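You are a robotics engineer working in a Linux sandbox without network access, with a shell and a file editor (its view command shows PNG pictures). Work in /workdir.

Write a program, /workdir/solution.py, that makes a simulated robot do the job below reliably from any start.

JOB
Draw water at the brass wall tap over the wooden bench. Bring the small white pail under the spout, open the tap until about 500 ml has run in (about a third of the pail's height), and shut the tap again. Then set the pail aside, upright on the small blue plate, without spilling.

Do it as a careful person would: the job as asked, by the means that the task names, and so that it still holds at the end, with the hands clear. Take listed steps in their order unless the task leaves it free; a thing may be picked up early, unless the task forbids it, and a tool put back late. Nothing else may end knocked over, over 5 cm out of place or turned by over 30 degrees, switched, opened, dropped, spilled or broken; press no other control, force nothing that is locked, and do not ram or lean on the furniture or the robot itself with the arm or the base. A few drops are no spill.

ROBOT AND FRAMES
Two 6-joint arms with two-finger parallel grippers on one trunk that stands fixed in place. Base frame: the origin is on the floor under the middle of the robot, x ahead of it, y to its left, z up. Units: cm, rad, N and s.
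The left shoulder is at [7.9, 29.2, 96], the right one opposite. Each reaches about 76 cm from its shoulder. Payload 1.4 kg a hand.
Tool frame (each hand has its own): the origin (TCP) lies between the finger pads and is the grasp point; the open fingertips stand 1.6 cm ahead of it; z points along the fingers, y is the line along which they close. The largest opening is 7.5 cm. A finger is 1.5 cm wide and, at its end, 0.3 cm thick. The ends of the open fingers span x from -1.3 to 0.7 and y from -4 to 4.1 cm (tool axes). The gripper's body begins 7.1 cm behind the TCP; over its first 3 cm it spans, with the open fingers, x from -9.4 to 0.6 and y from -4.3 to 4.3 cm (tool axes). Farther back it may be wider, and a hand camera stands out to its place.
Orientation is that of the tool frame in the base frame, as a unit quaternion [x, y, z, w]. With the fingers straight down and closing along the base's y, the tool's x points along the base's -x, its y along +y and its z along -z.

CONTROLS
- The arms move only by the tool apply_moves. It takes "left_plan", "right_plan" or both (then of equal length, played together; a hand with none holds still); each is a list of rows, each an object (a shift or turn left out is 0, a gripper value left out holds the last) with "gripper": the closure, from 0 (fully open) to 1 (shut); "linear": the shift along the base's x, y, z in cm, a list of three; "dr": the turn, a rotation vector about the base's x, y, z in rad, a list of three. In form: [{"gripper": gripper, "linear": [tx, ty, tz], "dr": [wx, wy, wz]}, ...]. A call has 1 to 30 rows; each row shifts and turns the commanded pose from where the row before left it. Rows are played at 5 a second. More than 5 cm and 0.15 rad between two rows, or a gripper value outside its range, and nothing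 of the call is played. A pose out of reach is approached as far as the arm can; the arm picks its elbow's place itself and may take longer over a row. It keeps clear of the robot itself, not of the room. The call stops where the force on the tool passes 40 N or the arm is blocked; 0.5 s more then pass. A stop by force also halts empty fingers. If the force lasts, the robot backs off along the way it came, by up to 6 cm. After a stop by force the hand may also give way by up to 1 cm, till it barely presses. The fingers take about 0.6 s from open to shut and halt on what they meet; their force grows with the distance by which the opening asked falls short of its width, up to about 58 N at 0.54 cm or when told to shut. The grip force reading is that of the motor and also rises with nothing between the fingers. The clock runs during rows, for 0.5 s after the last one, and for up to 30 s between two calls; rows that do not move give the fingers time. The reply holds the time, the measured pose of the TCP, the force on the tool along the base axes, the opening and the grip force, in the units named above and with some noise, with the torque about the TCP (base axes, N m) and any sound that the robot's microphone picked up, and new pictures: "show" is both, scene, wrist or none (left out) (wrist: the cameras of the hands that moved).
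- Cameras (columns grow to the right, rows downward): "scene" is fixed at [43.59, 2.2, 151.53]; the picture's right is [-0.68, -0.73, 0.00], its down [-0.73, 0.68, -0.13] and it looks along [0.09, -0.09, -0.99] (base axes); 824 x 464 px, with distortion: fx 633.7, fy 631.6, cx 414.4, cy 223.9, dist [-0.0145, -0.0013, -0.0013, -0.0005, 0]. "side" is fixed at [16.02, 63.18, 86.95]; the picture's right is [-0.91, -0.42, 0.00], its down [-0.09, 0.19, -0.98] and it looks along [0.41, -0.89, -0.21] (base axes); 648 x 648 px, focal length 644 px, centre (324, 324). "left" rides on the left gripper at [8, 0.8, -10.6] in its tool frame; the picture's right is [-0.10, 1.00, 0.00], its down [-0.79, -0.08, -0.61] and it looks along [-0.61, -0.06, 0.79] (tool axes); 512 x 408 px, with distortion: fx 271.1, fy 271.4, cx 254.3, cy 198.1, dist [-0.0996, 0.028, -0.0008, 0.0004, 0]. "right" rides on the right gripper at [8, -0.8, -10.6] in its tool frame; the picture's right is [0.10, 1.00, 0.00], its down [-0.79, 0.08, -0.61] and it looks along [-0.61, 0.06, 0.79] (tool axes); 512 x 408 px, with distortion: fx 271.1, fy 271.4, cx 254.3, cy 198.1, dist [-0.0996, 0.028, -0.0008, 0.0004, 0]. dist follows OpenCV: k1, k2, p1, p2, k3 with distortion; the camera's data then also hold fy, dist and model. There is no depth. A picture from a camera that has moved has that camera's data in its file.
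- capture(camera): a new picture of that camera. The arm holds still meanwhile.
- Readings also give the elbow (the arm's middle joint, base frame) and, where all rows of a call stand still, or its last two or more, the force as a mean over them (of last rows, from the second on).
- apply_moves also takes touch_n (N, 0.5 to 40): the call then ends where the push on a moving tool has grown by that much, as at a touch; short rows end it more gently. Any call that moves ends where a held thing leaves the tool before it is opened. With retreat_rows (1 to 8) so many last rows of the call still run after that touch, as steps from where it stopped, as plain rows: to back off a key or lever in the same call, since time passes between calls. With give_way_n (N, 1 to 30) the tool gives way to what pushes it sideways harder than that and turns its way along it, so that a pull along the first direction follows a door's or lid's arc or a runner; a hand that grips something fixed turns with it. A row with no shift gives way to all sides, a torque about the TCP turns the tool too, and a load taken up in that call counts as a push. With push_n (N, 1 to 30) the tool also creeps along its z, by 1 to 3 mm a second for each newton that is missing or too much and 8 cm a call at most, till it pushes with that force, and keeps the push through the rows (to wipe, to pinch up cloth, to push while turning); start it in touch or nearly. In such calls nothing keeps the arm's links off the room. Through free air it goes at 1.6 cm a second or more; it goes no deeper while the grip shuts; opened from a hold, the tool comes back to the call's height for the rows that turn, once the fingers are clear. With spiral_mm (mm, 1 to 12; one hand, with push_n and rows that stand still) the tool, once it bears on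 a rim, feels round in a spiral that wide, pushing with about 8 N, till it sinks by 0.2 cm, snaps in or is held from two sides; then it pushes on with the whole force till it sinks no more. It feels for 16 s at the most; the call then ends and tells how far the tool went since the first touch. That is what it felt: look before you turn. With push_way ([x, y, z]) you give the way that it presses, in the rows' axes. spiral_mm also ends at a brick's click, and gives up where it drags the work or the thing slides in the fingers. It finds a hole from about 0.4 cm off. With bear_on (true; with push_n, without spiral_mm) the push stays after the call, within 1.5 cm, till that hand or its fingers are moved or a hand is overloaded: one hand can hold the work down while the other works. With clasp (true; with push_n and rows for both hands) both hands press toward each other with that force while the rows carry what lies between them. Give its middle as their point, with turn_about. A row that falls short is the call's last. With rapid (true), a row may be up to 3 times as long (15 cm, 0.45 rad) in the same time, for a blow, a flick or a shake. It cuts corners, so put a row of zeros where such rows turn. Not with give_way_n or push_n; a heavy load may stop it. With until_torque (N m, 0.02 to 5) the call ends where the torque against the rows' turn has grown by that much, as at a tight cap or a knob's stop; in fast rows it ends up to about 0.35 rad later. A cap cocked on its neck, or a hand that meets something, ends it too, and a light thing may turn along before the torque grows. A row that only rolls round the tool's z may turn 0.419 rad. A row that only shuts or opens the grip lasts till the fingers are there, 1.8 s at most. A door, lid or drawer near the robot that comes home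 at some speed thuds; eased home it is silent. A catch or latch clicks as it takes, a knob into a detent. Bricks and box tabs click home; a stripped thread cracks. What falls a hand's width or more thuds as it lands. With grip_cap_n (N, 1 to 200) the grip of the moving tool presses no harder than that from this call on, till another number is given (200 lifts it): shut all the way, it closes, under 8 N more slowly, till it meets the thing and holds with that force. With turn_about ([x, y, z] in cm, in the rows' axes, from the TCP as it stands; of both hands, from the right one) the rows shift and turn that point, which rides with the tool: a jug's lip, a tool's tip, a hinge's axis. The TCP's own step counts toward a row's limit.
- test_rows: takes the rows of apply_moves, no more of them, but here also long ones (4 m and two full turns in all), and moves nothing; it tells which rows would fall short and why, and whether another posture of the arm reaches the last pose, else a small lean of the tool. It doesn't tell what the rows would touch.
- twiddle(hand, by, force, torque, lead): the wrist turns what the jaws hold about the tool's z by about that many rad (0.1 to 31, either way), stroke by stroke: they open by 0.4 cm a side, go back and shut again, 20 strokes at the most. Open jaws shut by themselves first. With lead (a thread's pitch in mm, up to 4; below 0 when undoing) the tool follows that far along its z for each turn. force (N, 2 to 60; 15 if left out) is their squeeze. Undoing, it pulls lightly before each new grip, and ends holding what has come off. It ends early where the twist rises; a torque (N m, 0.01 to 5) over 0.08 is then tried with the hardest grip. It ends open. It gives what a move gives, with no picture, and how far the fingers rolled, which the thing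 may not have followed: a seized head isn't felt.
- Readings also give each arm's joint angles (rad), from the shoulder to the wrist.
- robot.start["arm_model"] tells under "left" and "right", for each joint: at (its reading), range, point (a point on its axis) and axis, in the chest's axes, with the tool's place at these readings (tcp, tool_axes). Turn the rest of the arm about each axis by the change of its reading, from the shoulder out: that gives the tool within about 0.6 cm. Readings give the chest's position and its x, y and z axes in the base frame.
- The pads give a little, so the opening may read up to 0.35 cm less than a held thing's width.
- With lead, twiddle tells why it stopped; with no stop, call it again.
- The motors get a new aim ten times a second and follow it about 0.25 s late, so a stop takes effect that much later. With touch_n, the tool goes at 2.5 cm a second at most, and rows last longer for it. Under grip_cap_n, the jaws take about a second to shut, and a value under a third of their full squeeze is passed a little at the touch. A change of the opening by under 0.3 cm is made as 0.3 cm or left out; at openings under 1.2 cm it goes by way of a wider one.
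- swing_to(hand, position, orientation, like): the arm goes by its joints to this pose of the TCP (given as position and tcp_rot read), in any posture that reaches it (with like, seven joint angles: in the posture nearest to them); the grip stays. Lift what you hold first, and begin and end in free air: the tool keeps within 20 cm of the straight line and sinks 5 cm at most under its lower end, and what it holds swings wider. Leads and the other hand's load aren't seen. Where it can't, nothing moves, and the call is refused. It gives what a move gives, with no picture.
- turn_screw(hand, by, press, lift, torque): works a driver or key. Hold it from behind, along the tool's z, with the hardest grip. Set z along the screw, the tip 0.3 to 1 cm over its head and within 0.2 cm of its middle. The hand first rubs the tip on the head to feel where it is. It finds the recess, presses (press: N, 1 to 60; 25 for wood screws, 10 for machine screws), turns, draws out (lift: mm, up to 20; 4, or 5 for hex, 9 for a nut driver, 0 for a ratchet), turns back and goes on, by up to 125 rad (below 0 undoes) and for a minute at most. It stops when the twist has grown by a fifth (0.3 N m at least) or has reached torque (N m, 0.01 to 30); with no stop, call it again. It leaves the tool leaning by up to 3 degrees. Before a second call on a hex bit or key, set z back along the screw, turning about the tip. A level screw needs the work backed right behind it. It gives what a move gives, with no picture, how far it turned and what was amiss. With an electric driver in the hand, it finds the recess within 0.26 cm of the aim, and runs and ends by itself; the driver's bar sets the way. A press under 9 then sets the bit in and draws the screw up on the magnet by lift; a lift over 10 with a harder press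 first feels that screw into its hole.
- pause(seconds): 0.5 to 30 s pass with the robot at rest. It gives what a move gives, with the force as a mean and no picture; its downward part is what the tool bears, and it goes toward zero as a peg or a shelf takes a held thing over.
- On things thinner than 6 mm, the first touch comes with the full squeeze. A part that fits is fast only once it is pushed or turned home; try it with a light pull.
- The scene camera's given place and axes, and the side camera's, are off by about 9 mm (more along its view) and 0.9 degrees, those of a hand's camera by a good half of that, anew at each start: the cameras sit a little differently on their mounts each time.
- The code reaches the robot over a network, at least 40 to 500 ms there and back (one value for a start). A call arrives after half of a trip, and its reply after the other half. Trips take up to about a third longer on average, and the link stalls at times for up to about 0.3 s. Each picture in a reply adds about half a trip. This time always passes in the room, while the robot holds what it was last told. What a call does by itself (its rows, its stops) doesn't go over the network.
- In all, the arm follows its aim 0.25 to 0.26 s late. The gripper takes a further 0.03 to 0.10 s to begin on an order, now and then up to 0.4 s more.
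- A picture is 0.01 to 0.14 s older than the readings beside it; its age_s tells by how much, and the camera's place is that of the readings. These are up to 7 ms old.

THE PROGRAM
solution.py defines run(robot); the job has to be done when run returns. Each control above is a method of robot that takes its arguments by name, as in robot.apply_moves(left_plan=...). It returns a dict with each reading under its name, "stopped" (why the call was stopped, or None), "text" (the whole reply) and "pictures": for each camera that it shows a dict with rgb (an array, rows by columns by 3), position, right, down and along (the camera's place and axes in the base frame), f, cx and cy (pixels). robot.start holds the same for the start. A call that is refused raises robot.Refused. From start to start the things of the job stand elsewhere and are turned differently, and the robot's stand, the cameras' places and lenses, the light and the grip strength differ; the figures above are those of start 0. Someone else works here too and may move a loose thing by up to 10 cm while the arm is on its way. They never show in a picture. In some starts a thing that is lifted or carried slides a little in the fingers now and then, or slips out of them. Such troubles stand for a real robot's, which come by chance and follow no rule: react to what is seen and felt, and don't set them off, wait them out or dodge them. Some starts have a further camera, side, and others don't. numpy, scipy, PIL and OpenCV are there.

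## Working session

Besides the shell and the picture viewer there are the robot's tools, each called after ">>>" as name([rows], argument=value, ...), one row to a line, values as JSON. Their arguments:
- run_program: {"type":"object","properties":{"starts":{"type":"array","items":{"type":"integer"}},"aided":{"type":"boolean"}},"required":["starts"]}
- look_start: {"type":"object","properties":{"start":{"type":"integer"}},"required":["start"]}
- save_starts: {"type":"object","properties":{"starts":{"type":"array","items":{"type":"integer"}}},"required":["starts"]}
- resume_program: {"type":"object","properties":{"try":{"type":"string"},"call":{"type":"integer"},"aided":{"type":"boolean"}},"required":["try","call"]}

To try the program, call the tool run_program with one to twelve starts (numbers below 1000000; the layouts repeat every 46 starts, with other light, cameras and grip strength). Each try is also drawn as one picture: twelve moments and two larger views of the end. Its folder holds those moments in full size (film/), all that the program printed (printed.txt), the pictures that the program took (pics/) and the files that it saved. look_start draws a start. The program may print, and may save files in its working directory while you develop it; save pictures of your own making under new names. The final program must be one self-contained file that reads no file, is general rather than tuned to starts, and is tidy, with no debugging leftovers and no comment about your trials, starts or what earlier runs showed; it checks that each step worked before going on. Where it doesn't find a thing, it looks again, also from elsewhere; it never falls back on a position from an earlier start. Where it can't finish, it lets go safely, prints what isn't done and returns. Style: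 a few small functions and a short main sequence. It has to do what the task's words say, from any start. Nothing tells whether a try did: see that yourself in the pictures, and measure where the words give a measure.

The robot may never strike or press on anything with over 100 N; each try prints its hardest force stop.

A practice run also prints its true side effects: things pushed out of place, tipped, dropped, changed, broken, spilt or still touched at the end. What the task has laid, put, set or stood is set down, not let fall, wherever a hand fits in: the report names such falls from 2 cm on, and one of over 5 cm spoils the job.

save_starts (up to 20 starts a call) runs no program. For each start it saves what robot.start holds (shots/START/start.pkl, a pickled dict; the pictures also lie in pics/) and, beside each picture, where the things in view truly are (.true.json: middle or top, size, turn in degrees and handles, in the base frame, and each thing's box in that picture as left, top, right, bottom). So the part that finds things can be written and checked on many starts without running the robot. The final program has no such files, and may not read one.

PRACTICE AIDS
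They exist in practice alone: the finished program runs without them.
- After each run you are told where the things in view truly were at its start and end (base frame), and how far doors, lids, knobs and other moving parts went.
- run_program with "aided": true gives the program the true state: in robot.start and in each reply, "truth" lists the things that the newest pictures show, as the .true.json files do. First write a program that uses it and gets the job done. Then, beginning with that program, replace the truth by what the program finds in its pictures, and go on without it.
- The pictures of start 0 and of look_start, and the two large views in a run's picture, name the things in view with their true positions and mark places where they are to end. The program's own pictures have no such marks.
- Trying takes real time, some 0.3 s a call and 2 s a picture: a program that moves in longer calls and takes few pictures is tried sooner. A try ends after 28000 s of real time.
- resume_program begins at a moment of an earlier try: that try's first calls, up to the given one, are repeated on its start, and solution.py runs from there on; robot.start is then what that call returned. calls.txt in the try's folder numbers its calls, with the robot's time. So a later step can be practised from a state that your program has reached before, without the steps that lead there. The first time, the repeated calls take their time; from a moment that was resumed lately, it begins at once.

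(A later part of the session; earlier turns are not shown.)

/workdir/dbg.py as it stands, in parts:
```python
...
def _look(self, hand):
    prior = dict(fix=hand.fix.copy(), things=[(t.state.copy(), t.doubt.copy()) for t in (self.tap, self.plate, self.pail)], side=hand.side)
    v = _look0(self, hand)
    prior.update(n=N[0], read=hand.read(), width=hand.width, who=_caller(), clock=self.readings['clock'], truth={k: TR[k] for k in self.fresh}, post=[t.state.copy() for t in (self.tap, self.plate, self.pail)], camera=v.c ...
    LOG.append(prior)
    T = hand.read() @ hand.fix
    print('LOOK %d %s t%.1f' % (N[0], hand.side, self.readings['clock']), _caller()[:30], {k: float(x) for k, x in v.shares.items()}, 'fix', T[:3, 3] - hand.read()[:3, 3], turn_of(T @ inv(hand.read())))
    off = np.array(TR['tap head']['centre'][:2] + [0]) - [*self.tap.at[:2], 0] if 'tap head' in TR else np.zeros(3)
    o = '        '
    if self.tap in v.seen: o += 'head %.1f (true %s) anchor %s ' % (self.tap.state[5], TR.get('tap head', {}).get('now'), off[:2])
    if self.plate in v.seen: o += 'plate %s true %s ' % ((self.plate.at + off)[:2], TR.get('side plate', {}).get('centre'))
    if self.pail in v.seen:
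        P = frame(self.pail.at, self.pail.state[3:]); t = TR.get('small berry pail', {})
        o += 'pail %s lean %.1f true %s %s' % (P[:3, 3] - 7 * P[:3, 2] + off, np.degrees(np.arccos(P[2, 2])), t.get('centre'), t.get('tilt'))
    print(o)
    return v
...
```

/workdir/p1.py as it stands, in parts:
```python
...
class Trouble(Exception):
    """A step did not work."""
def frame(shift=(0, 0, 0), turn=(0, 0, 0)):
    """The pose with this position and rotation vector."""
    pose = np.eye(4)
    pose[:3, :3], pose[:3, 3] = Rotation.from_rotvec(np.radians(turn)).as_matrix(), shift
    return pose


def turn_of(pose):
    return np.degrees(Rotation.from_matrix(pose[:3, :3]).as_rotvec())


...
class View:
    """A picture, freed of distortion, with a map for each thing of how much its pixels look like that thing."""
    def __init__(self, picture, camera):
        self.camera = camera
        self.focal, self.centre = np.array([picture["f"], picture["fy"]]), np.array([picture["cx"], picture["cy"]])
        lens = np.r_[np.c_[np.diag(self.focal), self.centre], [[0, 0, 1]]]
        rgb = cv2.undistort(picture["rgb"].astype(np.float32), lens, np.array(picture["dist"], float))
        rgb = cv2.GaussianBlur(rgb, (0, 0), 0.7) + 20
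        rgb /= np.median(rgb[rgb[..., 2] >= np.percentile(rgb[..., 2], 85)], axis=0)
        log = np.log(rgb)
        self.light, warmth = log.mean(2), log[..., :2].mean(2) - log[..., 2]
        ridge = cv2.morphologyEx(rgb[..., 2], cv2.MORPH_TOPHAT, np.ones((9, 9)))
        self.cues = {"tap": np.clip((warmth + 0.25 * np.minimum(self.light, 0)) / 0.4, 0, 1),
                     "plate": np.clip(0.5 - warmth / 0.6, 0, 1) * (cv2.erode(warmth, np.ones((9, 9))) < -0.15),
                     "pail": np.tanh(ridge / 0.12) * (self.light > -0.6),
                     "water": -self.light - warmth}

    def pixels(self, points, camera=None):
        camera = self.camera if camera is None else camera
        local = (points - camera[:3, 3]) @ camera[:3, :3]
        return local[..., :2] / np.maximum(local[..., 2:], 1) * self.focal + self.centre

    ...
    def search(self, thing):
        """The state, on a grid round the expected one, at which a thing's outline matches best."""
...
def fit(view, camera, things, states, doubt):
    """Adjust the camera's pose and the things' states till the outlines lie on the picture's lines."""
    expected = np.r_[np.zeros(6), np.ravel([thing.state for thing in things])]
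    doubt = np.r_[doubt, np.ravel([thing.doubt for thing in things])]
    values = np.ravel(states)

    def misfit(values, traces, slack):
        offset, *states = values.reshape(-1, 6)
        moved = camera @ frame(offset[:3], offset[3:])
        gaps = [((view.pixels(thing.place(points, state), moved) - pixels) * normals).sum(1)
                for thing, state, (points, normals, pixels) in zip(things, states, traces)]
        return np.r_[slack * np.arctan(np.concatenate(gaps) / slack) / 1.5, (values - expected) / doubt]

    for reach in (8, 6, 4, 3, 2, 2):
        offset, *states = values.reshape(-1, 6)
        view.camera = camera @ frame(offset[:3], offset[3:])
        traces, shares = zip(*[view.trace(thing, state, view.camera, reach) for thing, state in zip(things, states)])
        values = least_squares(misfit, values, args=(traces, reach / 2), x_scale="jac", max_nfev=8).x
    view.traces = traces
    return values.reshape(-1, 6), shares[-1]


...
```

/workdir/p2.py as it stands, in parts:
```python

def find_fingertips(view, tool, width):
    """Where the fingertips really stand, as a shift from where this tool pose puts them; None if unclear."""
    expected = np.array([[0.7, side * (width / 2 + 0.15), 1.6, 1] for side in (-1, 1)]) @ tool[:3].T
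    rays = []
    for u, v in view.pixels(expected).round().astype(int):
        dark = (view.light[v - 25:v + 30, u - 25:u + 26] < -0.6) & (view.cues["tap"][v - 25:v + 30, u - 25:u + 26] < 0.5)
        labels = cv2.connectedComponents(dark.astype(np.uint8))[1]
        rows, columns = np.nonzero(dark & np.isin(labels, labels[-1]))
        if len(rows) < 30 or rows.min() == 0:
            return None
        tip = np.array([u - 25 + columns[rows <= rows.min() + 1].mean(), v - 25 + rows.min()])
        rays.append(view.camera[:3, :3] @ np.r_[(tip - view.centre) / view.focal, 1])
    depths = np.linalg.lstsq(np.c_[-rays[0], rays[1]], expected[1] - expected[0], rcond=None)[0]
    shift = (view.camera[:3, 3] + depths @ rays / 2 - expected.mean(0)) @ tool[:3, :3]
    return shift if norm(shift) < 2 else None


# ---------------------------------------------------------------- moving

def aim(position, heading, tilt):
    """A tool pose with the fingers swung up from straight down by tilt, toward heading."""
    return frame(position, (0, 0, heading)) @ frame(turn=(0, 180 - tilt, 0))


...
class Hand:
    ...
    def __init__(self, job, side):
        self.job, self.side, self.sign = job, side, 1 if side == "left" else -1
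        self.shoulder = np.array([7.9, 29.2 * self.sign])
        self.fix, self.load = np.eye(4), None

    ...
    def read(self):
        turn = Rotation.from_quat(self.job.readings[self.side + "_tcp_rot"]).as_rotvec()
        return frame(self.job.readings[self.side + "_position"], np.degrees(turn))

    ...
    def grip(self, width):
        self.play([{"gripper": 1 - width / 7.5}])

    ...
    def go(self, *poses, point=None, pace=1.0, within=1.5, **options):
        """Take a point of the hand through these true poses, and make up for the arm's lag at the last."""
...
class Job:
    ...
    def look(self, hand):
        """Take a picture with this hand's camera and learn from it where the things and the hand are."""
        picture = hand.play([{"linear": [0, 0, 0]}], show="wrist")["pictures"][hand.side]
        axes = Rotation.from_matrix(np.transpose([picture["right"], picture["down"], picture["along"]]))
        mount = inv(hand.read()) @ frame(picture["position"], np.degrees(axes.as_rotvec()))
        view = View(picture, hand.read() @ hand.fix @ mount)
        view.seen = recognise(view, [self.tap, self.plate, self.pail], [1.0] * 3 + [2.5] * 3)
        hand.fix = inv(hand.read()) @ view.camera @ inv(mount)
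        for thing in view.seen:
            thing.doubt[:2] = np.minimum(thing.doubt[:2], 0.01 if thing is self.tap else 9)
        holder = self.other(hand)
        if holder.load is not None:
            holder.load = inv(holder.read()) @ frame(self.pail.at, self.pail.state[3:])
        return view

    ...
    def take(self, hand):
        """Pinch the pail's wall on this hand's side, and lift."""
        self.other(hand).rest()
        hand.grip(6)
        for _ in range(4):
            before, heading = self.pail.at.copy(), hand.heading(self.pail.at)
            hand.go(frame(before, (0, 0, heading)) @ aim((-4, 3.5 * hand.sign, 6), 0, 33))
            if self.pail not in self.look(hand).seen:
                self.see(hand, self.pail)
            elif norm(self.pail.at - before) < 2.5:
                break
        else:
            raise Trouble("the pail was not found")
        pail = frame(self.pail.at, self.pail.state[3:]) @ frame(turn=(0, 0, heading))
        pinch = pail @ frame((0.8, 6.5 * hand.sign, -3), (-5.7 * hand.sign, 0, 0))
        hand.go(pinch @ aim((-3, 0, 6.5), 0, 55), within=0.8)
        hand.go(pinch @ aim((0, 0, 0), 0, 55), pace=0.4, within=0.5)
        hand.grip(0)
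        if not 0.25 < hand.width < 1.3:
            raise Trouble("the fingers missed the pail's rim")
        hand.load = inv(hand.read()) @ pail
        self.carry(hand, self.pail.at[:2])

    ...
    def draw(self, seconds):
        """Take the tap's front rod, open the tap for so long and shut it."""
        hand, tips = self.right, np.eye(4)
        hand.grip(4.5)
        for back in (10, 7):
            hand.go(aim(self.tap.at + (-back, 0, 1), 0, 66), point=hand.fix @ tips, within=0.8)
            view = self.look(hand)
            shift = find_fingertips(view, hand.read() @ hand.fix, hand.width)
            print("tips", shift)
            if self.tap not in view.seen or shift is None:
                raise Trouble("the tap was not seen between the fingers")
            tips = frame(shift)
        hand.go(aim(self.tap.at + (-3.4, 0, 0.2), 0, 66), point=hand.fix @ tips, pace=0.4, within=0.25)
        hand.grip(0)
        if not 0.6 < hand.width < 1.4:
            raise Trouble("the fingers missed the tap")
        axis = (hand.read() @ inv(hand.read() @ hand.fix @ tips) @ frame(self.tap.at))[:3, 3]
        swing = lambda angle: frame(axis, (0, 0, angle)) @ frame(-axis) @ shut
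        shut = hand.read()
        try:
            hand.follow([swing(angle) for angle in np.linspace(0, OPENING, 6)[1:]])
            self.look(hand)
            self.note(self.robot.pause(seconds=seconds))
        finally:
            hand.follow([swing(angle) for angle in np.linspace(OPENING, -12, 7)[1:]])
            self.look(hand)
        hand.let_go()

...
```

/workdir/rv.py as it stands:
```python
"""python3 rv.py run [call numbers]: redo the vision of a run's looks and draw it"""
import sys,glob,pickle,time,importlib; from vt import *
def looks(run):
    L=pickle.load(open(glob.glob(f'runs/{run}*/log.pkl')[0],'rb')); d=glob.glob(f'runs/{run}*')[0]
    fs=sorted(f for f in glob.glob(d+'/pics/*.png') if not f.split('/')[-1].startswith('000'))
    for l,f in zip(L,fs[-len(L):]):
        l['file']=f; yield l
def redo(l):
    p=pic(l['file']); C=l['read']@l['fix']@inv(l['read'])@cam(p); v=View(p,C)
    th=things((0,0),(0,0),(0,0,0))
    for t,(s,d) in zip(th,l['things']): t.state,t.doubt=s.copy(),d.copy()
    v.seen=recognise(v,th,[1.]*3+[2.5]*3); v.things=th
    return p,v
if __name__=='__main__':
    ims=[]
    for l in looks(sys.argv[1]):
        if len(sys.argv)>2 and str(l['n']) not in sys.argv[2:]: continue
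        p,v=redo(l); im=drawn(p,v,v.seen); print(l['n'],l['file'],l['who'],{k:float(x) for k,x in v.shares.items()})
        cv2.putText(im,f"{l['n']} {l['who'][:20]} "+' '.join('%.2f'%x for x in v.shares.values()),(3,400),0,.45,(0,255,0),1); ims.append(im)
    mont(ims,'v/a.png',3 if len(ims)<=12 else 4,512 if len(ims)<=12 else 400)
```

View /workdir/v/a.png

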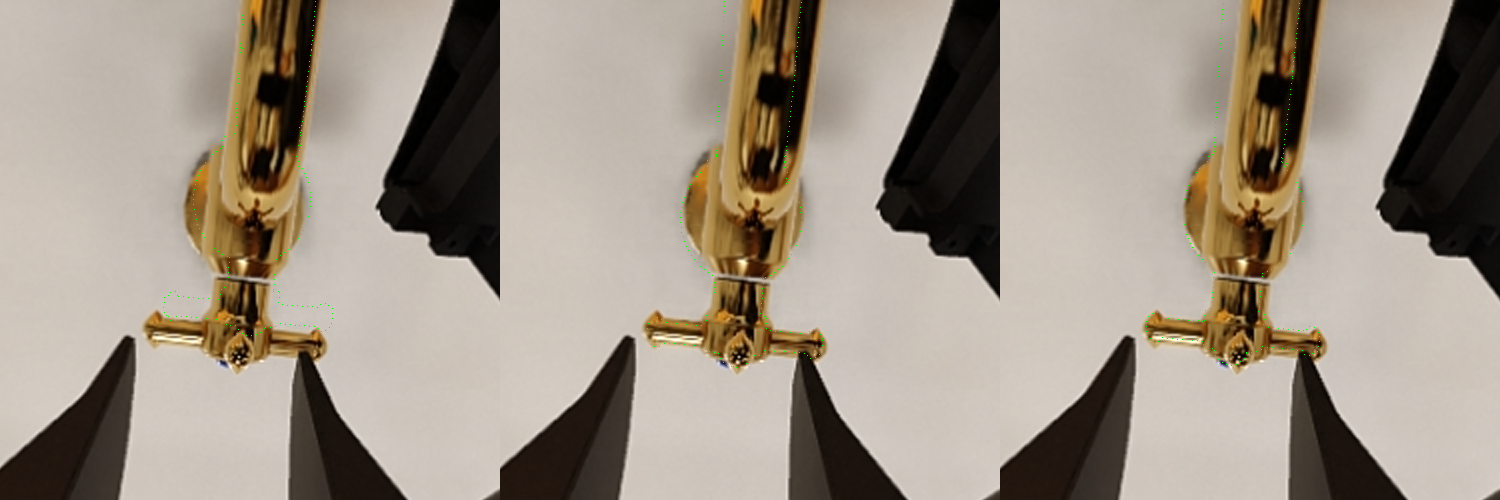

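```bash
cd /workdir && python3 - <<'E'
s=open('p1.py').read()
s=s.replace('''        self.cues = {"tap": np.clip((warmth + 0.25 * np.minimum(self.light, 0)) / 0.4, 0, 1),
''','''        brass = np.clip((warmth + 0.25 * np.minimum(self.light, 0)) / 0.4, 0, 1)
        self.cues = {"tap": np.where(self.light < -0.6, cv2.morphologyEx(brass, cv2.MORPH_CLOSE, np.ones((15, 15))), brass),
''')
s=s.replace("for reach in (8, 6, 4, 3, 2, 2):","for reach in (11, 8, 5, 3, 2, 2):")
open('p1.py','w').write(s)
s=open('p2.py').read()
a=s.index("def find_fingertips"); b=s.index("# ---------------------------------------------------------------- moving")
s=s[:a]+'''def find_fingertips(view, width):
    """How far the fingertips appear from where they belong, for a view placed in the tool frame; None if unclear."""
    expected = np.array([[0.7, side * (width / 2 + 0.15), 1.6] for side in (-1, 1)])
    rays = []
    for u, v in view.pixels(expected).round().astype(int) - 28:
        dark = view.light[v:v + 60, u:u + 56] < -0.6
        labels = cv2.connectedComponents(dark.astype(np.uint8))[1]
        rows, columns = np.nonzero(dark & np.isin(labels, labels[-1]))
        if len(rows) < 30 or rows.min() == 0 or np.sum(rows < rows.min() + 10) > 110:
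            return None
        tip = np.array([u + columns[rows <= rows.min() + 1].mean(), v + rows.min()])
        rays.append(view.camera[:3, :3] @ np.r_[(tip - view.centre) / view.focal, 1])
    depths, miss = np.linalg.lstsq(np.c_[-rays[0], rays[1]], expected[1] - expected[0], rcond=None)[:2]
    shift = view.camera[:3, 3] + depths @ rays / 2 - expected.mean(0)
    return shift if norm(shift) < 2 and miss < 0.3 ** 2 else None


'''+s[b:]
s=s.replace('''        view = View(picture, hand.read() @ hand.fix @ mount)
''','''        view = View(picture, mount)
        shift = find_fingertips(view, hand.width) if hand.width > 3 else None
        view.shift = shift
        hand.tips += [] if shift is None else [shift]
        mount = frame(-np.median(hand.tips or [np.zeros(3)], axis=0)) @ mount
        view.camera = hand.read() @ hand.fix @ mount
''')
s=s.replace("self.fix, self.load = np.eye(4), None","self.fix, self.load, self.tips = np.eye(4), None, []")
a=s.index("        hand, tips = self.right"); b=s.index("        hand.grip(0)\n        if not 0.6")
s=s[:a]+'''        hand = self.right
        hand.grip(4.5)
        for back, above in ((10, 2.5), (7, 1)):
            hand.go(aim(self.tap.at + (-back, 0, above), 0, 66), within=0.8)
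            if self.tap not in self.look(hand).seen:
                raise Trouble("the tap was not seen between the fingers")
        hand.go(aim(self.tap.at + (-3.4, 0, 0.2), 0, 66), pace=0.4, within=0.25)
'''+s[b:]
s=s.replace("inv(hand.read() @ hand.fix @ tips)","inv(hand.read() @ hand.fix)")
open('p2.py','w').write(s)
s=open('dbg.py').read()
s=s.replace("turn_of(T @ inv(hand.read())))","turn_of(T @ inv(hand.read())), 'tips', v.shift)")
s=s.replace("camera=v.camera)","camera=v.camera, tips=np.median(hand.tips or [np.zeros(3)], axis=0))")
open('dbg.py','w').write(s)
s=open('rv.py').read()
s=s.replace("C=l['read']@l['fix']@inv(l['read'])@cam(p)","C=l['read']@l['fix']@frame(-l.get('tips',np.zeros(3)))@inv(l['read'])@cam(p)")
open('rv.py','w').write(s)
E
python3 rv.py 010; cat p1.py p2.py dbg.py > solution.py
```

```text
4 runs/010_start1/pics/005_right.png survey<_run_code {'tap': 0.95, 'plate': 1.0, 'pail': 0.84}
8 runs/010_start1/pics/011_left.png take<fetch {'tap': 0.28, 'plate': 0.0, 'pail': 0.77}
16 runs/010_start1/pics/021_right.png carry<take<fetch {'tap': 0.84, 'plate': 0.89, 'pail': 0.71}
20 runs/010_start1/pics/026_right.png carry<fill {'tap': 0.71, 'plate': 0.55, 'pail': 0.74}
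23 runs/010_start1/pics/030_right.png carry<fill {'tap': 0.75, 'plate': 0.99, 'pail': 0.7}
25 runs/010_start1/pics/032_right.png fill {'tap': 0.66, 'plate': 0.98, 'pail': 0.73}
28 runs/010_start1/pics/037_right.png draw<fill {'tap': 0.69, 'plate': 0.0, 'pail': 0.07}
```

>>> run_program(starts=[1,4], aided=true)

```text
start 1: the program ran to its end; ended at 70 s after 35 calls; force stops 0; side effects: small berry pail is still touched; bib head is still touched; picture: runs/011_start1/film.png
truly, at the start (base frame, cm): small berry pail middle [42.1, -13.6, 52.0], turned -152.0 degrees; side plate middle [43.0, 21.5, 46.2], turned -26.0 degrees; shower flow control middle [58.9, -22.5, 104.0], turned to 0.0 degrees (shut 0.0, open 90.0); tap head middle [59.1, 0.0, 73.5], turned to 0.0 degrees (shut 0.0, open 85.0)
truly, at the end (base frame, cm): small berry pail middle [51.6, 0.4, 53.0], turned -130.0 degrees; side plate middle [43.0, 21.5, 46.2], turned -26.0 degrees; tap head middle [59.1, 0.0, 73.5], turned to 0.0 degrees (shut 0.0, open 85.0); dining bench middle [44.0, -5.8, 22.5], turned -90.0 degrees; shower flow control middle [58.9, -22.5, 104.0], turned to 0.0 degrees (shut 0.0, open 90.0)
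truly, parts that move: shower flow control turns from 0 (shut) to 90 (open) degrees: 0 at the start, 0 to 0 on the way, 0 at the end; tap head turns from 0 (shut) to 85 (open) degrees: 0 at the start, 0 to 0 on the way, 0 at the end
] tips None
        head 0.7 (true 0.0) anchor [-1.59  0.96] plate [43.27 21.49] true [43.0, 21.5, 46.2] pail [51.86  0.64 53.12] lean 5.3 true [51.6, 0.4, 53.0] 4
  26 r grip 4.5 -> 4.5 0.1
  27 r t59.4 draw<fill to [51.    0.21 76.32] err [ 0.17 -0.33  0.05] [ 0.4  0.7 -0.2] F [-0.4, -1.0, 2.5] M [-0.05, 0.05, 0.03] w 4.5 el 1.894
LOOK 28 right t60.2 draw<fill {'tap': 0.61, 'plate': 0.0, 'pail': 0.05} fix [ 2.05 -1.51 -0.34] [-5.66 -0.35 -0.38] tips [-0.67 -0.9   0.28]
        head 0.7 (true 0.0) anchor [-1.59  0.96] 
  29 r t62.6 draw<fill to [51.64  0.53 75.65] err [-0.01  0.06  0.11] [-0.  -0.8 -0.2] F [-1.5, 0.3, 0.5] M [-0.04, -0.03, -0.04] w 4.5 el 1.854
LOOK 30 right t63.4 draw<fill {'tap': 0.69, 'plate': 0.0, 'pail': 0.07} fix [ 2.17 -1.72 -0.33] [-3.87 -0.26  2.4 ] tips [-0.66 -0.93  0.35]
        head 0.6 (true 0.0) anchor [-1.59  0.96] 
    TEXT 31 None ['right hand out of reach, approached as far as the arm can: row 4 (row 4: the arm would meet the other arm; short by 0.9 cm and 0.017 rad)']
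  31 r t66.0 draw<fill to [55.19  0.86 74.69] err [-1.48  0.1   0.44] [ 1.3 -0.1  1.3] F [-2.6, -3.3, 2.8] M [0.04, -0.05, 0.05] w 4.5 el 1.733
    TEXT 32 None ['right hand out of reach, approached as far as the arm can: row 1 (row 1: the arm would meet the other arm; short by 0.4 cm and 0.0 rad)']
  32 r t66.9 draw<fill to [55.19  0.86 74.69] err [-1.48  0.09  0.44] [ 1.3 -0.1  1.3] F [-3.5, -3.6, 2.7] M [0.04, -0.06, 0.01] w 4.5 el 1.733
    TEXT 33 None ['right hand out of reach, approached as far as the arm can: row 1 (row 1: the arm would meet the other arm; short by 0.4 cm and 0.0 rad)']
  33 r t67.7 draw<fill to [55.19  0.86 74.69] err [-1.48  0.09  0.44] [ 1.3 -0.1  1.3] F [-3.4, -1.7, 2.5] M [0.03, -0.04, 0.0] w 4.5 el 1.733
    TEXT 34 None ['right hand out of reach, approached as far as the arm can: row 1 (row 1: the arm would meet the other arm; short by 0.4 cm and 0.0 rad)']
  34 r t68.5 draw<fill to [55.19  0.86 74.69] err [-1.47  0.09  0.44] [ 1.3 -0.1  1.3] F [-4.1, -2.3, 2.0] M [0.05, -0.02, -0.01] w 4.5 el 1.733
  35 r grip 0 -> 0.0 37.6
Traceback (most recent call last):
  File "solution.py", line 518, in run
    try: _run(robot)
         ~~~~^^^^^^^
  File "solution.py", line 468, in run
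    job.fill()
    ~~~~~~~~^^
  File "solution.py", line 453, in fill
    self.draw(seconds)
    ~~~~~~~~~^^^^^^^^^
  File "solution.py", line 432, in draw
    raise Trouble("the fingers missed the tap")
<run_path>.Trouble: the fingers missed the tap

start 4: the program ran to its end; ended at 134 s after 74 calls; force stops 0; side effects: small berry pail is still touched; picture: runs/011_start4/film.png
truly, at the start (base frame, cm): small berry pail middle [58.1, -20.8, 52.0], turned -117.0 degrees; side plate middle [58.5, 7.9, 46.2], turned -180.0 degrees; shower flow control middle [68.9, -22.5, 104.0], turned to 0.0 degrees (shut 0.0, open 90.0); tap head middle [69.1, 0.0, 73.5], turned to 0.0 degrees (shut 0.0, open 85.0)
truly, at the end (base frame, cm): small berry pail middle [60.6, 1.6, 54.5], turned -59.0 degrees; side plate middle [58.5, 7.9, 46.2], turned -180.0 degrees; tap head middle [69.1, 0.0, 73.5], turned to 0.0 degrees (shut 0.0, open 85.0); dining bench middle [54.0, -9.5, 22.5], turned -90.0 degrees; shower flow control middle [68.9, -22.5, 104.0], turned to 0.0 degrees (shut 0.0, open 90.0)
truly, parts that move: shower flow control turns from 0 (shut) to 90 (open) degrees: 0 at the start, 0 to 0 on the way, 0 at the end; tap head turns from 0 (shut) to 85 (open) degrees: 0 at the start, 0 to 0 on the way, 0 at the end
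-5.8, -3.9, 2.8] M [0.07, -0.1, 0.09] w 4.52 el 1.248
    TEXT 67 None ['right hand out of reach, approached as far as the arm can: row 1 (row 1: the arm would meet the other arm; short by 0.5 cm and 0.017 rad)']
  67 r t125.3 draw<fill to [62.94 -0.02 74.66] err [-0.63  0.18  0.81] [ 1.  -1.1  0.7] F [-11.7, -7.1, 4.4] M [0.18, -0.16, 0.18] w 4.52 el 1.237
    TEXT 68 None ['right hand out of reach, approached as far as the arm can: row 1 (row 1: the arm would meet the other arm; short by 0.5 cm and 0.017 rad)']
  68 r t126.3 draw<fill to [62.94 -0.02 74.66] err [-0.63  0.22  0.83] [ 1.  -1.1  0.7] F [-5.8, -4.8, 3.2] M [0.12, -0.09, 0.11] w 4.52 el 1.237
LOOK 69 right t127.2 draw<fill {'tap': 0.61, 'plate': 0.0, 'pail': 0.05} fix [-0.7   0.46  0.8 ] [ 5.74 -3.68 -0.65] tips [-0.72 -0.47 -0.1 ]
        head -0.2 (true 0.0) anchor [ 0.03 -0.19] 
    TEXT 70 None ['right hand out of reach, approached as far as the arm can: row 1 (row 1: the arm would meet the other arm; short by 0.3 cm and 0.0 rad)']
  70 r t129.2 draw<fill to [66.35 -0.31 73.6 ] err [-4.03  0.5   1.88] [ 0.9 -0.2  1.3] F [-5.6, -2.8, 1.9] M [0.05, -0.07, 0.09] w 4.52 el 1.237
    TEXT 71 None ['right hand out of reach, approached as far as the arm can: row 2 (row 2: the arm would meet the other arm; short by 0.8 cm and 0.0 rad)']
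  71 r t130.3 draw<fill to [66.35 -0.31 73.6 ] err [-3.9   0.44  1.79] [ 0.8 -0.2  1.1] F [-6.5, -4.3, 2.2] M [0.16, -0.13, 0.12] w 4.52 el 1.229
    TEXT 72 None ['right hand out of reach, approached as far as the arm can: row 2 (row 2: the arm would meet the other arm; short by 0.8 cm and 0.0 rad)']
  72 r t131.5 draw<fill to [66.35 -0.31 73.6 ] err [-3.89  0.44  1.8 ] [ 0.8 -0.2  1.2] F [-6.3, -3.7, 2.6] M [0.1, -0.08, 0.07] w 4.52 el 1.229
    TEXT 73 None ['right hand out of reach, approached as far as the arm can: row 1 (row 1: the arm would meet the other arm; short by 0.3 cm and 0.0 rad)']
  73 r t132.4 draw<fill to [66.35 -0.31 73.6 ] err [-3.89  0.44  1.79] [ 0.8 -0.2  1.2] F [-6.6, -3.7, 3.5] M [0.08, -0.1, 0.07] w 4.52 el 1.229
  74 r grip 0 -> 0.0 27.5
Traceback (most recent call last):
  File "solution.py", line 518, in run
    try: _run(robot)
         ~~~~^^^^^^^
  File "solution.py", line 468, in run
    job.fill()
    ~~~~~~~~^^
  File "solution.py", line 453, in fill
    self.draw(seconds)
    ~~~~~~~~~^^^^^^^^^
  File "solution.py", line 432, in draw
    raise Trouble("the fingers missed the tap")
<run_path>.Trouble: the fingers missed the tap
```

```bash
cd /workdir && cat p1.py p2.py > solution.py && cat >> solution.py <<'E'

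import re, itertools
def run(robot):
    job=Job(robot); L,R=job.left,job.right
    L.go(aim((40,25,70),-20,55)); R.go(aim((45,-12,78),10,60))
    def row(a,b): return dict(linear=(b[:3,3]-a[:3,3]).tolist(),dr=np.radians(turn_of(b@inv(a))).tolist())
    first=True
    def test(T,c,lh,lt,z,rt,rh,rg=.85,lroll=0,rroll=0):
        nonlocal first
        pl=frame((T[0]-4.9+c[0],T[1]+c[1],z),(0,0,lh))@frame((.8,6.5,-3),(-5.7+lroll,0,0))@aim((0,0,0),0,lt)
        pr=frame((*T,74.4),(0,0,rh))@frame(turn=(rroll,0,0))@aim((-3.4,0,0),0,rt); pr=frame((0,-7,0))@pr
        still=dict(linear=[0,0,0])
        r=robot.test_rows(left_plan=[dict(row(L.read(),pl),gripper=.9)]+[still]*29,right_plan=[dict(still,gripper=rg),row(R.read(),pr)]+[dict(linear=[0,.5,0])]*28)
        t=r['text']
        if first: print(t); first=False
        m=re.search(r'row (\d+)[^;]*?other arm',t)
        return ('%4.1f'%((int(m.group(1))-2)*.5-7.5) if m else ' >7 ')+('*' if 'stretched' in t else ' ')
    for T in ((59.1,0),(69.1,0)):
      for z in (60.5,62.8):
        for lt in (45,55,65):
          for rt in (55,66,76):
            print(T,'z',z,'lt',lt,'rt',rt,' | '.join(f'lh{lh}: '+' '.join(test(T,(-2.8,1.5),lh,lt,z,rt,rh) for rh in (0,-10)) for lh in (-5,-15,-25,-35)))
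    T=(69.1,0)
    print('open',[test(T,(-2.8,1.5),-15,55,62.8,66,0,rg) for rg in (0,.4,.6,.85)])
    print('lroll',[test(T,(-2.8,1.5),-15,55,62.8,66,0,lroll=x) for x in (-8,0,8)])
    print('rroll',[test(T,(-2.8,1.5),-15,55,62.8,66,0,rroll=x) for x in (-8,0,8)])
    print('cx',[test(T,(x,1.5),-15,55,62.8,66,0) for x in (-4,-2,0,2)])
E
```

```text
(no output)
```

>>> run_program(starts=[1], aided=true)

```text
start 1: the program ran to its end; ended at 45 s after 304 calls; force stops 0; side effects: none; picture: runs/012_start1/film.png
truly, at the start (base frame, cm): small berry pail middle [42.1, -13.6, 52.0], turned -152.0 degrees; side plate middle [43.0, 21.5, 46.2], turned -26.0 degrees; shower flow control middle [58.9, -22.5, 104.0], turned to 0.0 degrees (shut 0.0, open 90.0); tap head middle [59.1, 0.0, 73.5], turned to 0.0 degrees (shut 0.0, open 85.0)
truly, at the end (base frame, cm): small berry pail middle [42.1, -13.6, 52.0], turned -152.0 degrees; side plate middle [43.0, 21.5, 46.2], turned -26.0 degrees; tap head middle [59.1, 0.0, 73.5], turned to 0.0 degrees (shut 0.0, open 85.0); shower flow control middle [58.9, -22.5, 104.0], turned to 0.0 degrees (shut 0.0, open 90.0); dining bench middle [44.0, -5.8, 22.5], turned -90.0 degrees
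truly, parts that move: shower flow control turns from 0 (shut) to 90 (open) degrees: 0 at the start, 0 to 0 on the way, 0 at the end; tap head turns from 0 (shut) to 85 (open) degrees: 0 at the start, 0 to 0 on the way, 0 at the end
lh-25:  2.0   1.0  | lh-35:  3.0   1.5 
(59.1, 0) z 62.8 lt 65 rt 55 lh-5:  5.5   2.5  | lh-15:  >7    5.0  | lh-25:  >7    >7   | lh-35:  5.0   5.0 
(59.1, 0) z 62.8 lt 65 rt 66 lh-5:  5.5   3.0  | lh-15:  >7    5.0  | lh-25:  6.5   5.5  | lh-35:  5.0   4.5 
(59.1, 0) z 62.8 lt 65 rt 76 lh-5:  5.5   3.0  | lh-15:  >7    4.5  | lh-25:  6.0   4.5  | lh-35:  4.5   4.0 
(69.1, 0) z 60.5 lt 45 rt 55 lh-5: -1.0  -1.5  | lh-15:  0.0  -1.0  | lh-25:  1.5   >7 * | lh-35:  2.5*  >7 *
(69.1, 0) z 60.5 lt 45 rt 66 lh-5: -1.0  -2.0  | lh-15:  0.0  -1.5  | lh-25:  1.5   0.0  | lh-35:  2.5*  1.0*
(69.1, 0) z 60.5 lt 45 rt 76 lh-5: -1.0  -2.5  | lh-15:  0.0  -1.5  | lh-25:  2.0   0.0  | lh-35:  3.0*  1.0*
(69.1, 0) z 60.5 lt 55 rt 55 lh-5:  >7 *  >7 * | lh-15:  3.5   >7 * | lh-25:  2.5   >7 * | lh-35:  3.5   >7 *
(69.1, 0) z 60.5 lt 55 rt 66 lh-5:  4.5   3.5  | lh-15:  1.5   2.5  | lh-25:  2.5   1.0  | lh-35:  3.5   2.0 
(69.1, 0) z 60.5 lt 55 rt 76 lh-5:  2.0   1.0  | lh-15:  1.5   1.5  | lh-25:  2.5   1.0  | lh-35:  3.5   2.0 
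(69.1, 0) z 60.5 lt 65 rt 55 lh-5:  >7 *  >7 * | lh-15:  >7 *  >7 * | lh-25:  >7 *  >7 * | lh-35:  >7 *  >7 *
(69.1, 0) z 60.5 lt 65 rt 66 lh-5:  6.0   3.0  | lh-15:  >7    >7 * | lh-25:  >7    >7 * | lh-35:  5.0   >7 *
(69.1, 0) z 60.5 lt 65 rt 76 lh-5:  5.5   3.0  | lh-15:  >7    5.0  | lh-25:  5.0   >7 * | lh-35:  4.5   3.5 
(69.1, 0) z 62.8 lt 45 rt 55 lh-5: -0.5  -0.5  | lh-15:  0.0  -0.5  | lh-25:  1.0   >7 * | lh-35:  2.0*  >7 *
(69.1, 0) z 62.8 lt 45 rt 66 lh-5: -1.0  -1.5  | lh-15:  0.0  -1.0  | lh-25:  1.0   0.0  | lh-35:  2.5*  1.0*
(69.1, 0) z 62.8 lt 45 rt 76 lh-5: -1.0  -2.0  | lh-15:  0.0  -1.5  | lh-25:  1.5   0.0  | lh-35:  2.5*  1.0*
(69.1, 0) z 62.8 lt 55 rt 55 lh-5:  >7 *  >7 * | lh-15:  3.5   >7 * | lh-25:  2.5   >7 * | lh-35:  3.0   >7 *
(69.1, 0) z 62.8 lt 55 rt 66 lh-5:  2.5   2.0  | lh-15:  2.5   2.0  | lh-25:  2.5   1.5  | lh-35:  3.0   2.0 
(69.1, 0) z 62.8 lt 55 rt 76 lh-5:  2.0   0.5  | lh-15:  2.0   1.5  | lh-25:  2.5   1.0  | lh-35:  3.5   2.0 
(69.1, 0) z 62.8 lt 65 rt 55 lh-5:  >7 *  >7 * | lh-15:  >7 *  >7 * | lh-25:  >7 *  >7 * | lh-35:  >7 *  >7 *
(69.1, 0) z 62.8 lt 65 rt 66 lh-5:  6.0   3.0  | lh-15:  >7    >7 * | lh-25:  6.5   >7 * | lh-35:  5.0   >7 *
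(69.1, 0) z 62.8 lt 65 rt 76 lh-5:  5.5   3.0  | lh-15:  6.5   4.0  | lh-25:  6.0   4.5  | lh-35:  4.5   4.0 
open [' 2.5 ', ' 2.5 ', ' 2.5 ', ' 2.5 ']
lroll [' 4.0 ', ' 2.5 ', ' 2.0 ']
rroll [' 2.5 ', ' 2.5 ', ' 2.5 ']
cx [' 4.0 ', ' 1.5 ', ' 1.0 ', ' 1.0 ']
```

```bash
cd /workdir && cat runs/012_start1/printed.txt
```

```text
right hand would fall short: row 14, 15, 16, 17, 18, 19, 20, 21, 22, 23, 24, 25, 26, 27, 28, 29, 30 (row 14: the arm would meet the other arm; short by 0.4 cm and 0.0 rad; another posture of the arm reaches the last pose)
(59.1, 0) z 60.5 lt 45 rt 55 lh-5: -1.5  -1.0  | lh-15:  0.0  -1.5  | lh-25:  1.0  -0.5  | lh-35:  2.5   1.0 
(59.1, 0) z 60.5 lt 45 rt 66 lh-5: -1.5  -2.0  | lh-15:  0.0  -1.5  | lh-25:  1.0  -0.5  | lh-35:  2.5   1.0 
(59.1, 0) z 60.5 lt 45 rt 76 lh-5: -1.5  -2.5  | lh-15:  0.0  -1.5  | lh-25:  1.5  -0.5  | lh-35:  2.5   1.0 
(59.1, 0) z 60.5 lt 55 rt 55 lh-5:  6.0   3.5  | lh-15:  4.0   6.0  | lh-25:  2.0   2.5  | lh-35:  3.0   1.5 
(59.1, 0) z 60.5 lt 55 rt 66 lh-5:  5.0   3.0  | lh-15:  1.5   3.0  | lh-25:  2.0   1.0  | lh-35:  3.0   1.5 
(59.1, 0) z 60.5 lt 55 rt 76 lh-5:  2.0   1.5  | lh-15:  1.5   1.5  | lh-25:  2.0   1.0  | lh-35:  3.5   1.5 
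(59.1, 0) z 60.5 lt 65 rt 55 lh-5:  5.5   2.5  | lh-15:  >7    5.0  | lh-25:  >7    >7   | lh-35:  >7    >7  
(59.1, 0) z 60.5 lt 65 rt 66 lh-5:  5.5   2.5  | lh-15:  >7    5.0  | lh-25:  >7    6.5  | lh-35:  5.0   5.5 
(59.1, 0) z 60.5 lt 65 rt 76 lh-5:  5.5   2.5  | lh-15:  >7    4.5  | lh-25:  5.5   5.5  | lh-35:  4.5   3.5 
(59.1, 0) z 62.8 lt 45 rt 55 lh-5: -1.0  -0.5  | lh-15:  0.0  -1.0  | lh-25:  1.0  -0.5  | lh-35:  1.5   0.5 
(59.1, 0) z 62.8 lt 45 rt 66 lh-5: -1.0  -1.5  | lh-15: -0.5  -1.5  | lh-25:  1.0  -0.5  | lh-35:  2.0   0.5 
(59.1, 0) z 62.8 lt 45 rt 76 lh-5: -1.5  -2.0  | lh-15: -0.5  -1.5  | lh-25:  1.0  -0.5  | lh-35:  2.5   1.0 
(59.1, 0) z 62.8 lt 55 rt 55 lh-5:  4.5   2.5  | lh-15:  3.5   3.0  | lh-25:  2.5   2.0  | lh-35:  3.0   2.0 
(59.1, 0) z 62.8 lt 55 rt 66 lh-5:  2.5   2.0  | lh-15:  2.5   2.0  | lh-25:  2.0   1.5  | lh-35:  3.0   1.5 
(59.1, 0) z 62.8 lt 55 rt 76 lh-5:  2.0   0.5  | lh-15:  1.5   1.5  | lh-25:  2.0   1.0  | lh-35:  3.0   1.5 
(59.1, 0) z 62.8 lt 65 rt 55 lh-5:  5.5   2.5  | lh-15:  >7    5.0  | lh-25:  >7    >7   | lh-35:  5.0   5.0 
(59.1, 0) z 62.8 lt 65 rt 66 lh-5:  5.5   3.0  | lh-15:  >7    5.0  | lh-25:  6.5   5.5  | lh-35:  5.0   4.5 
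(59.1, 0) z 62.8 lt 65 rt 76 lh-5:  5.5   3.0  | lh-15:  >7    4.5  | lh-25:  6.0   4.5  | lh-35:  4.5   4.0 
(69.1, 0) z 60.5 lt 45 rt 55 lh-5: -1.0  -1.5  | lh-15:  0.0  -1.0  | lh-25:  1.5   >7 * | lh-35:  2.5*  >7 *
(69.1, 0) z 60.5 lt 45 rt 66 lh-5: -1.0  -2.0  | lh-15:  0.0  -1.5  | lh-25:  1.5   0.0  | lh-35:  2.5*  1.0*
(69.1, 0) z 60.5 lt 45 rt 76 lh-5: -1.0  -2.5  | lh-15:  0.0  -1.5  | lh-25:  2.0   0.0  | lh-35:  3.0*  1.0*
(69.1, 0) z 60.5 lt 55 rt 55 lh-5:  >7 *  >7 * | lh-15:  3.5   >7 * | lh-25:  2.5   >7 * | lh-35:  3.5   >7 *
(69.1, 0) z 60.5 lt 55 rt 66 lh-5:  4.5   3.5  | lh-15:  1.5   2.5  | lh-25:  2.5   1.0  | lh-35:  3.5   2.0 
(69.1, 0) z 60.5 lt 55 rt 76 lh-5:  2.0   1.0  | lh-15:  1.5   1.5  | lh-25:  2.5   1.0  | lh-35:  3.5   2.0 
(69.1, 0) z 60.5 lt 65 rt 55 lh-5:  >7 *  >7 * | lh-15:  >7 *  >7 * | lh-25:  >7 *  >7 * | lh-35:  >7 *  >7 *
(69.1, 0) z 60.5 lt 65 rt 66 lh-5:  6.0   3.0  | lh-15:  >7    >7 * | lh-25:  >7    >7 * | lh-35:  5.0   >7 *
(69.1, 0) z 60.5 lt 65 rt 76 lh-5:  5.5   3.0  | lh-15:  >7    5.0  | lh-25:  5.0   >7 * | lh-35:  4.5   3.5 
(69.1, 0) z 62.8 lt 45 rt 55 lh-5: -0.5  -0.5  | lh-15:  0.0  -0.5  | lh-25:  1.0   >7 * | lh-35:  2.0*  >7 *
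(69.1, 0) z 62.8 lt 45 rt 66 lh-5: -1.0  -1.5  | lh-15:  0.0  -1.0  | lh-25:  1.0   0.0  | lh-35:  2.5*  1.0*
(69.1, 0) z 62.8 lt 45 rt 76 lh-5: -1.0  -2.0  | lh-15:  0.0  -1.5  | lh-25:  1.5   0.0  | lh-35:  2.5*  1.0*
(69.1, 0) z 62.8 lt 55 rt 55 lh-5:  >7 *  >7 * | lh-15:  3.5   >7 * | lh-25:  2.5   >7 * | lh-35:  3.0   >7 *
(69.1, 0) z 62.8 lt 55 rt 66 lh-5:  2.5   2.0  | lh-15:  2.5   2.0  | lh-25:  2.5   1.5  | lh-35:  3.0   2.0 
(69.1, 0) z 62.8 lt 55 rt 76 lh-5:  2.0   0.5  | lh-15:  2.0   1.5  | lh-25:  2.5   1.0  | lh-35:  3.5   2.0 
(69.1, 0) z 62.8 lt 65 rt 55 lh-5:  >7 *  >7 * | lh-15:  >7 *  >7 * | lh-25:  >7 *  >7 * | lh-35:  >7 *  >7 *
(69.1, 0) z 62.8 lt 65 rt 66 lh-5:  6.0   3.0  | lh-15:  >7    >7 * | lh-25:  6.5   >7 * | lh-35:  5.0   >7 *
(69.1, 0) z 62.8 lt 65 rt 76 lh-5:  5.5   3.0  | lh-15:  6.5   4.0  | lh-25:  6.0   4.5  | lh-35:  4.5   4.0 
open [' 2.5 ', ' 2.5 ', ' 2.5 ', ' 2.5 ']
lroll [' 4.0 ', ' 2.5 ', ' 2.0 ']
rroll [' 2.5 ', ' 2.5 ', ' 2.5 ']
cx [' 4.0 ', ' 1.5 ', ' 1.0 ', ' 1.0 ']
```

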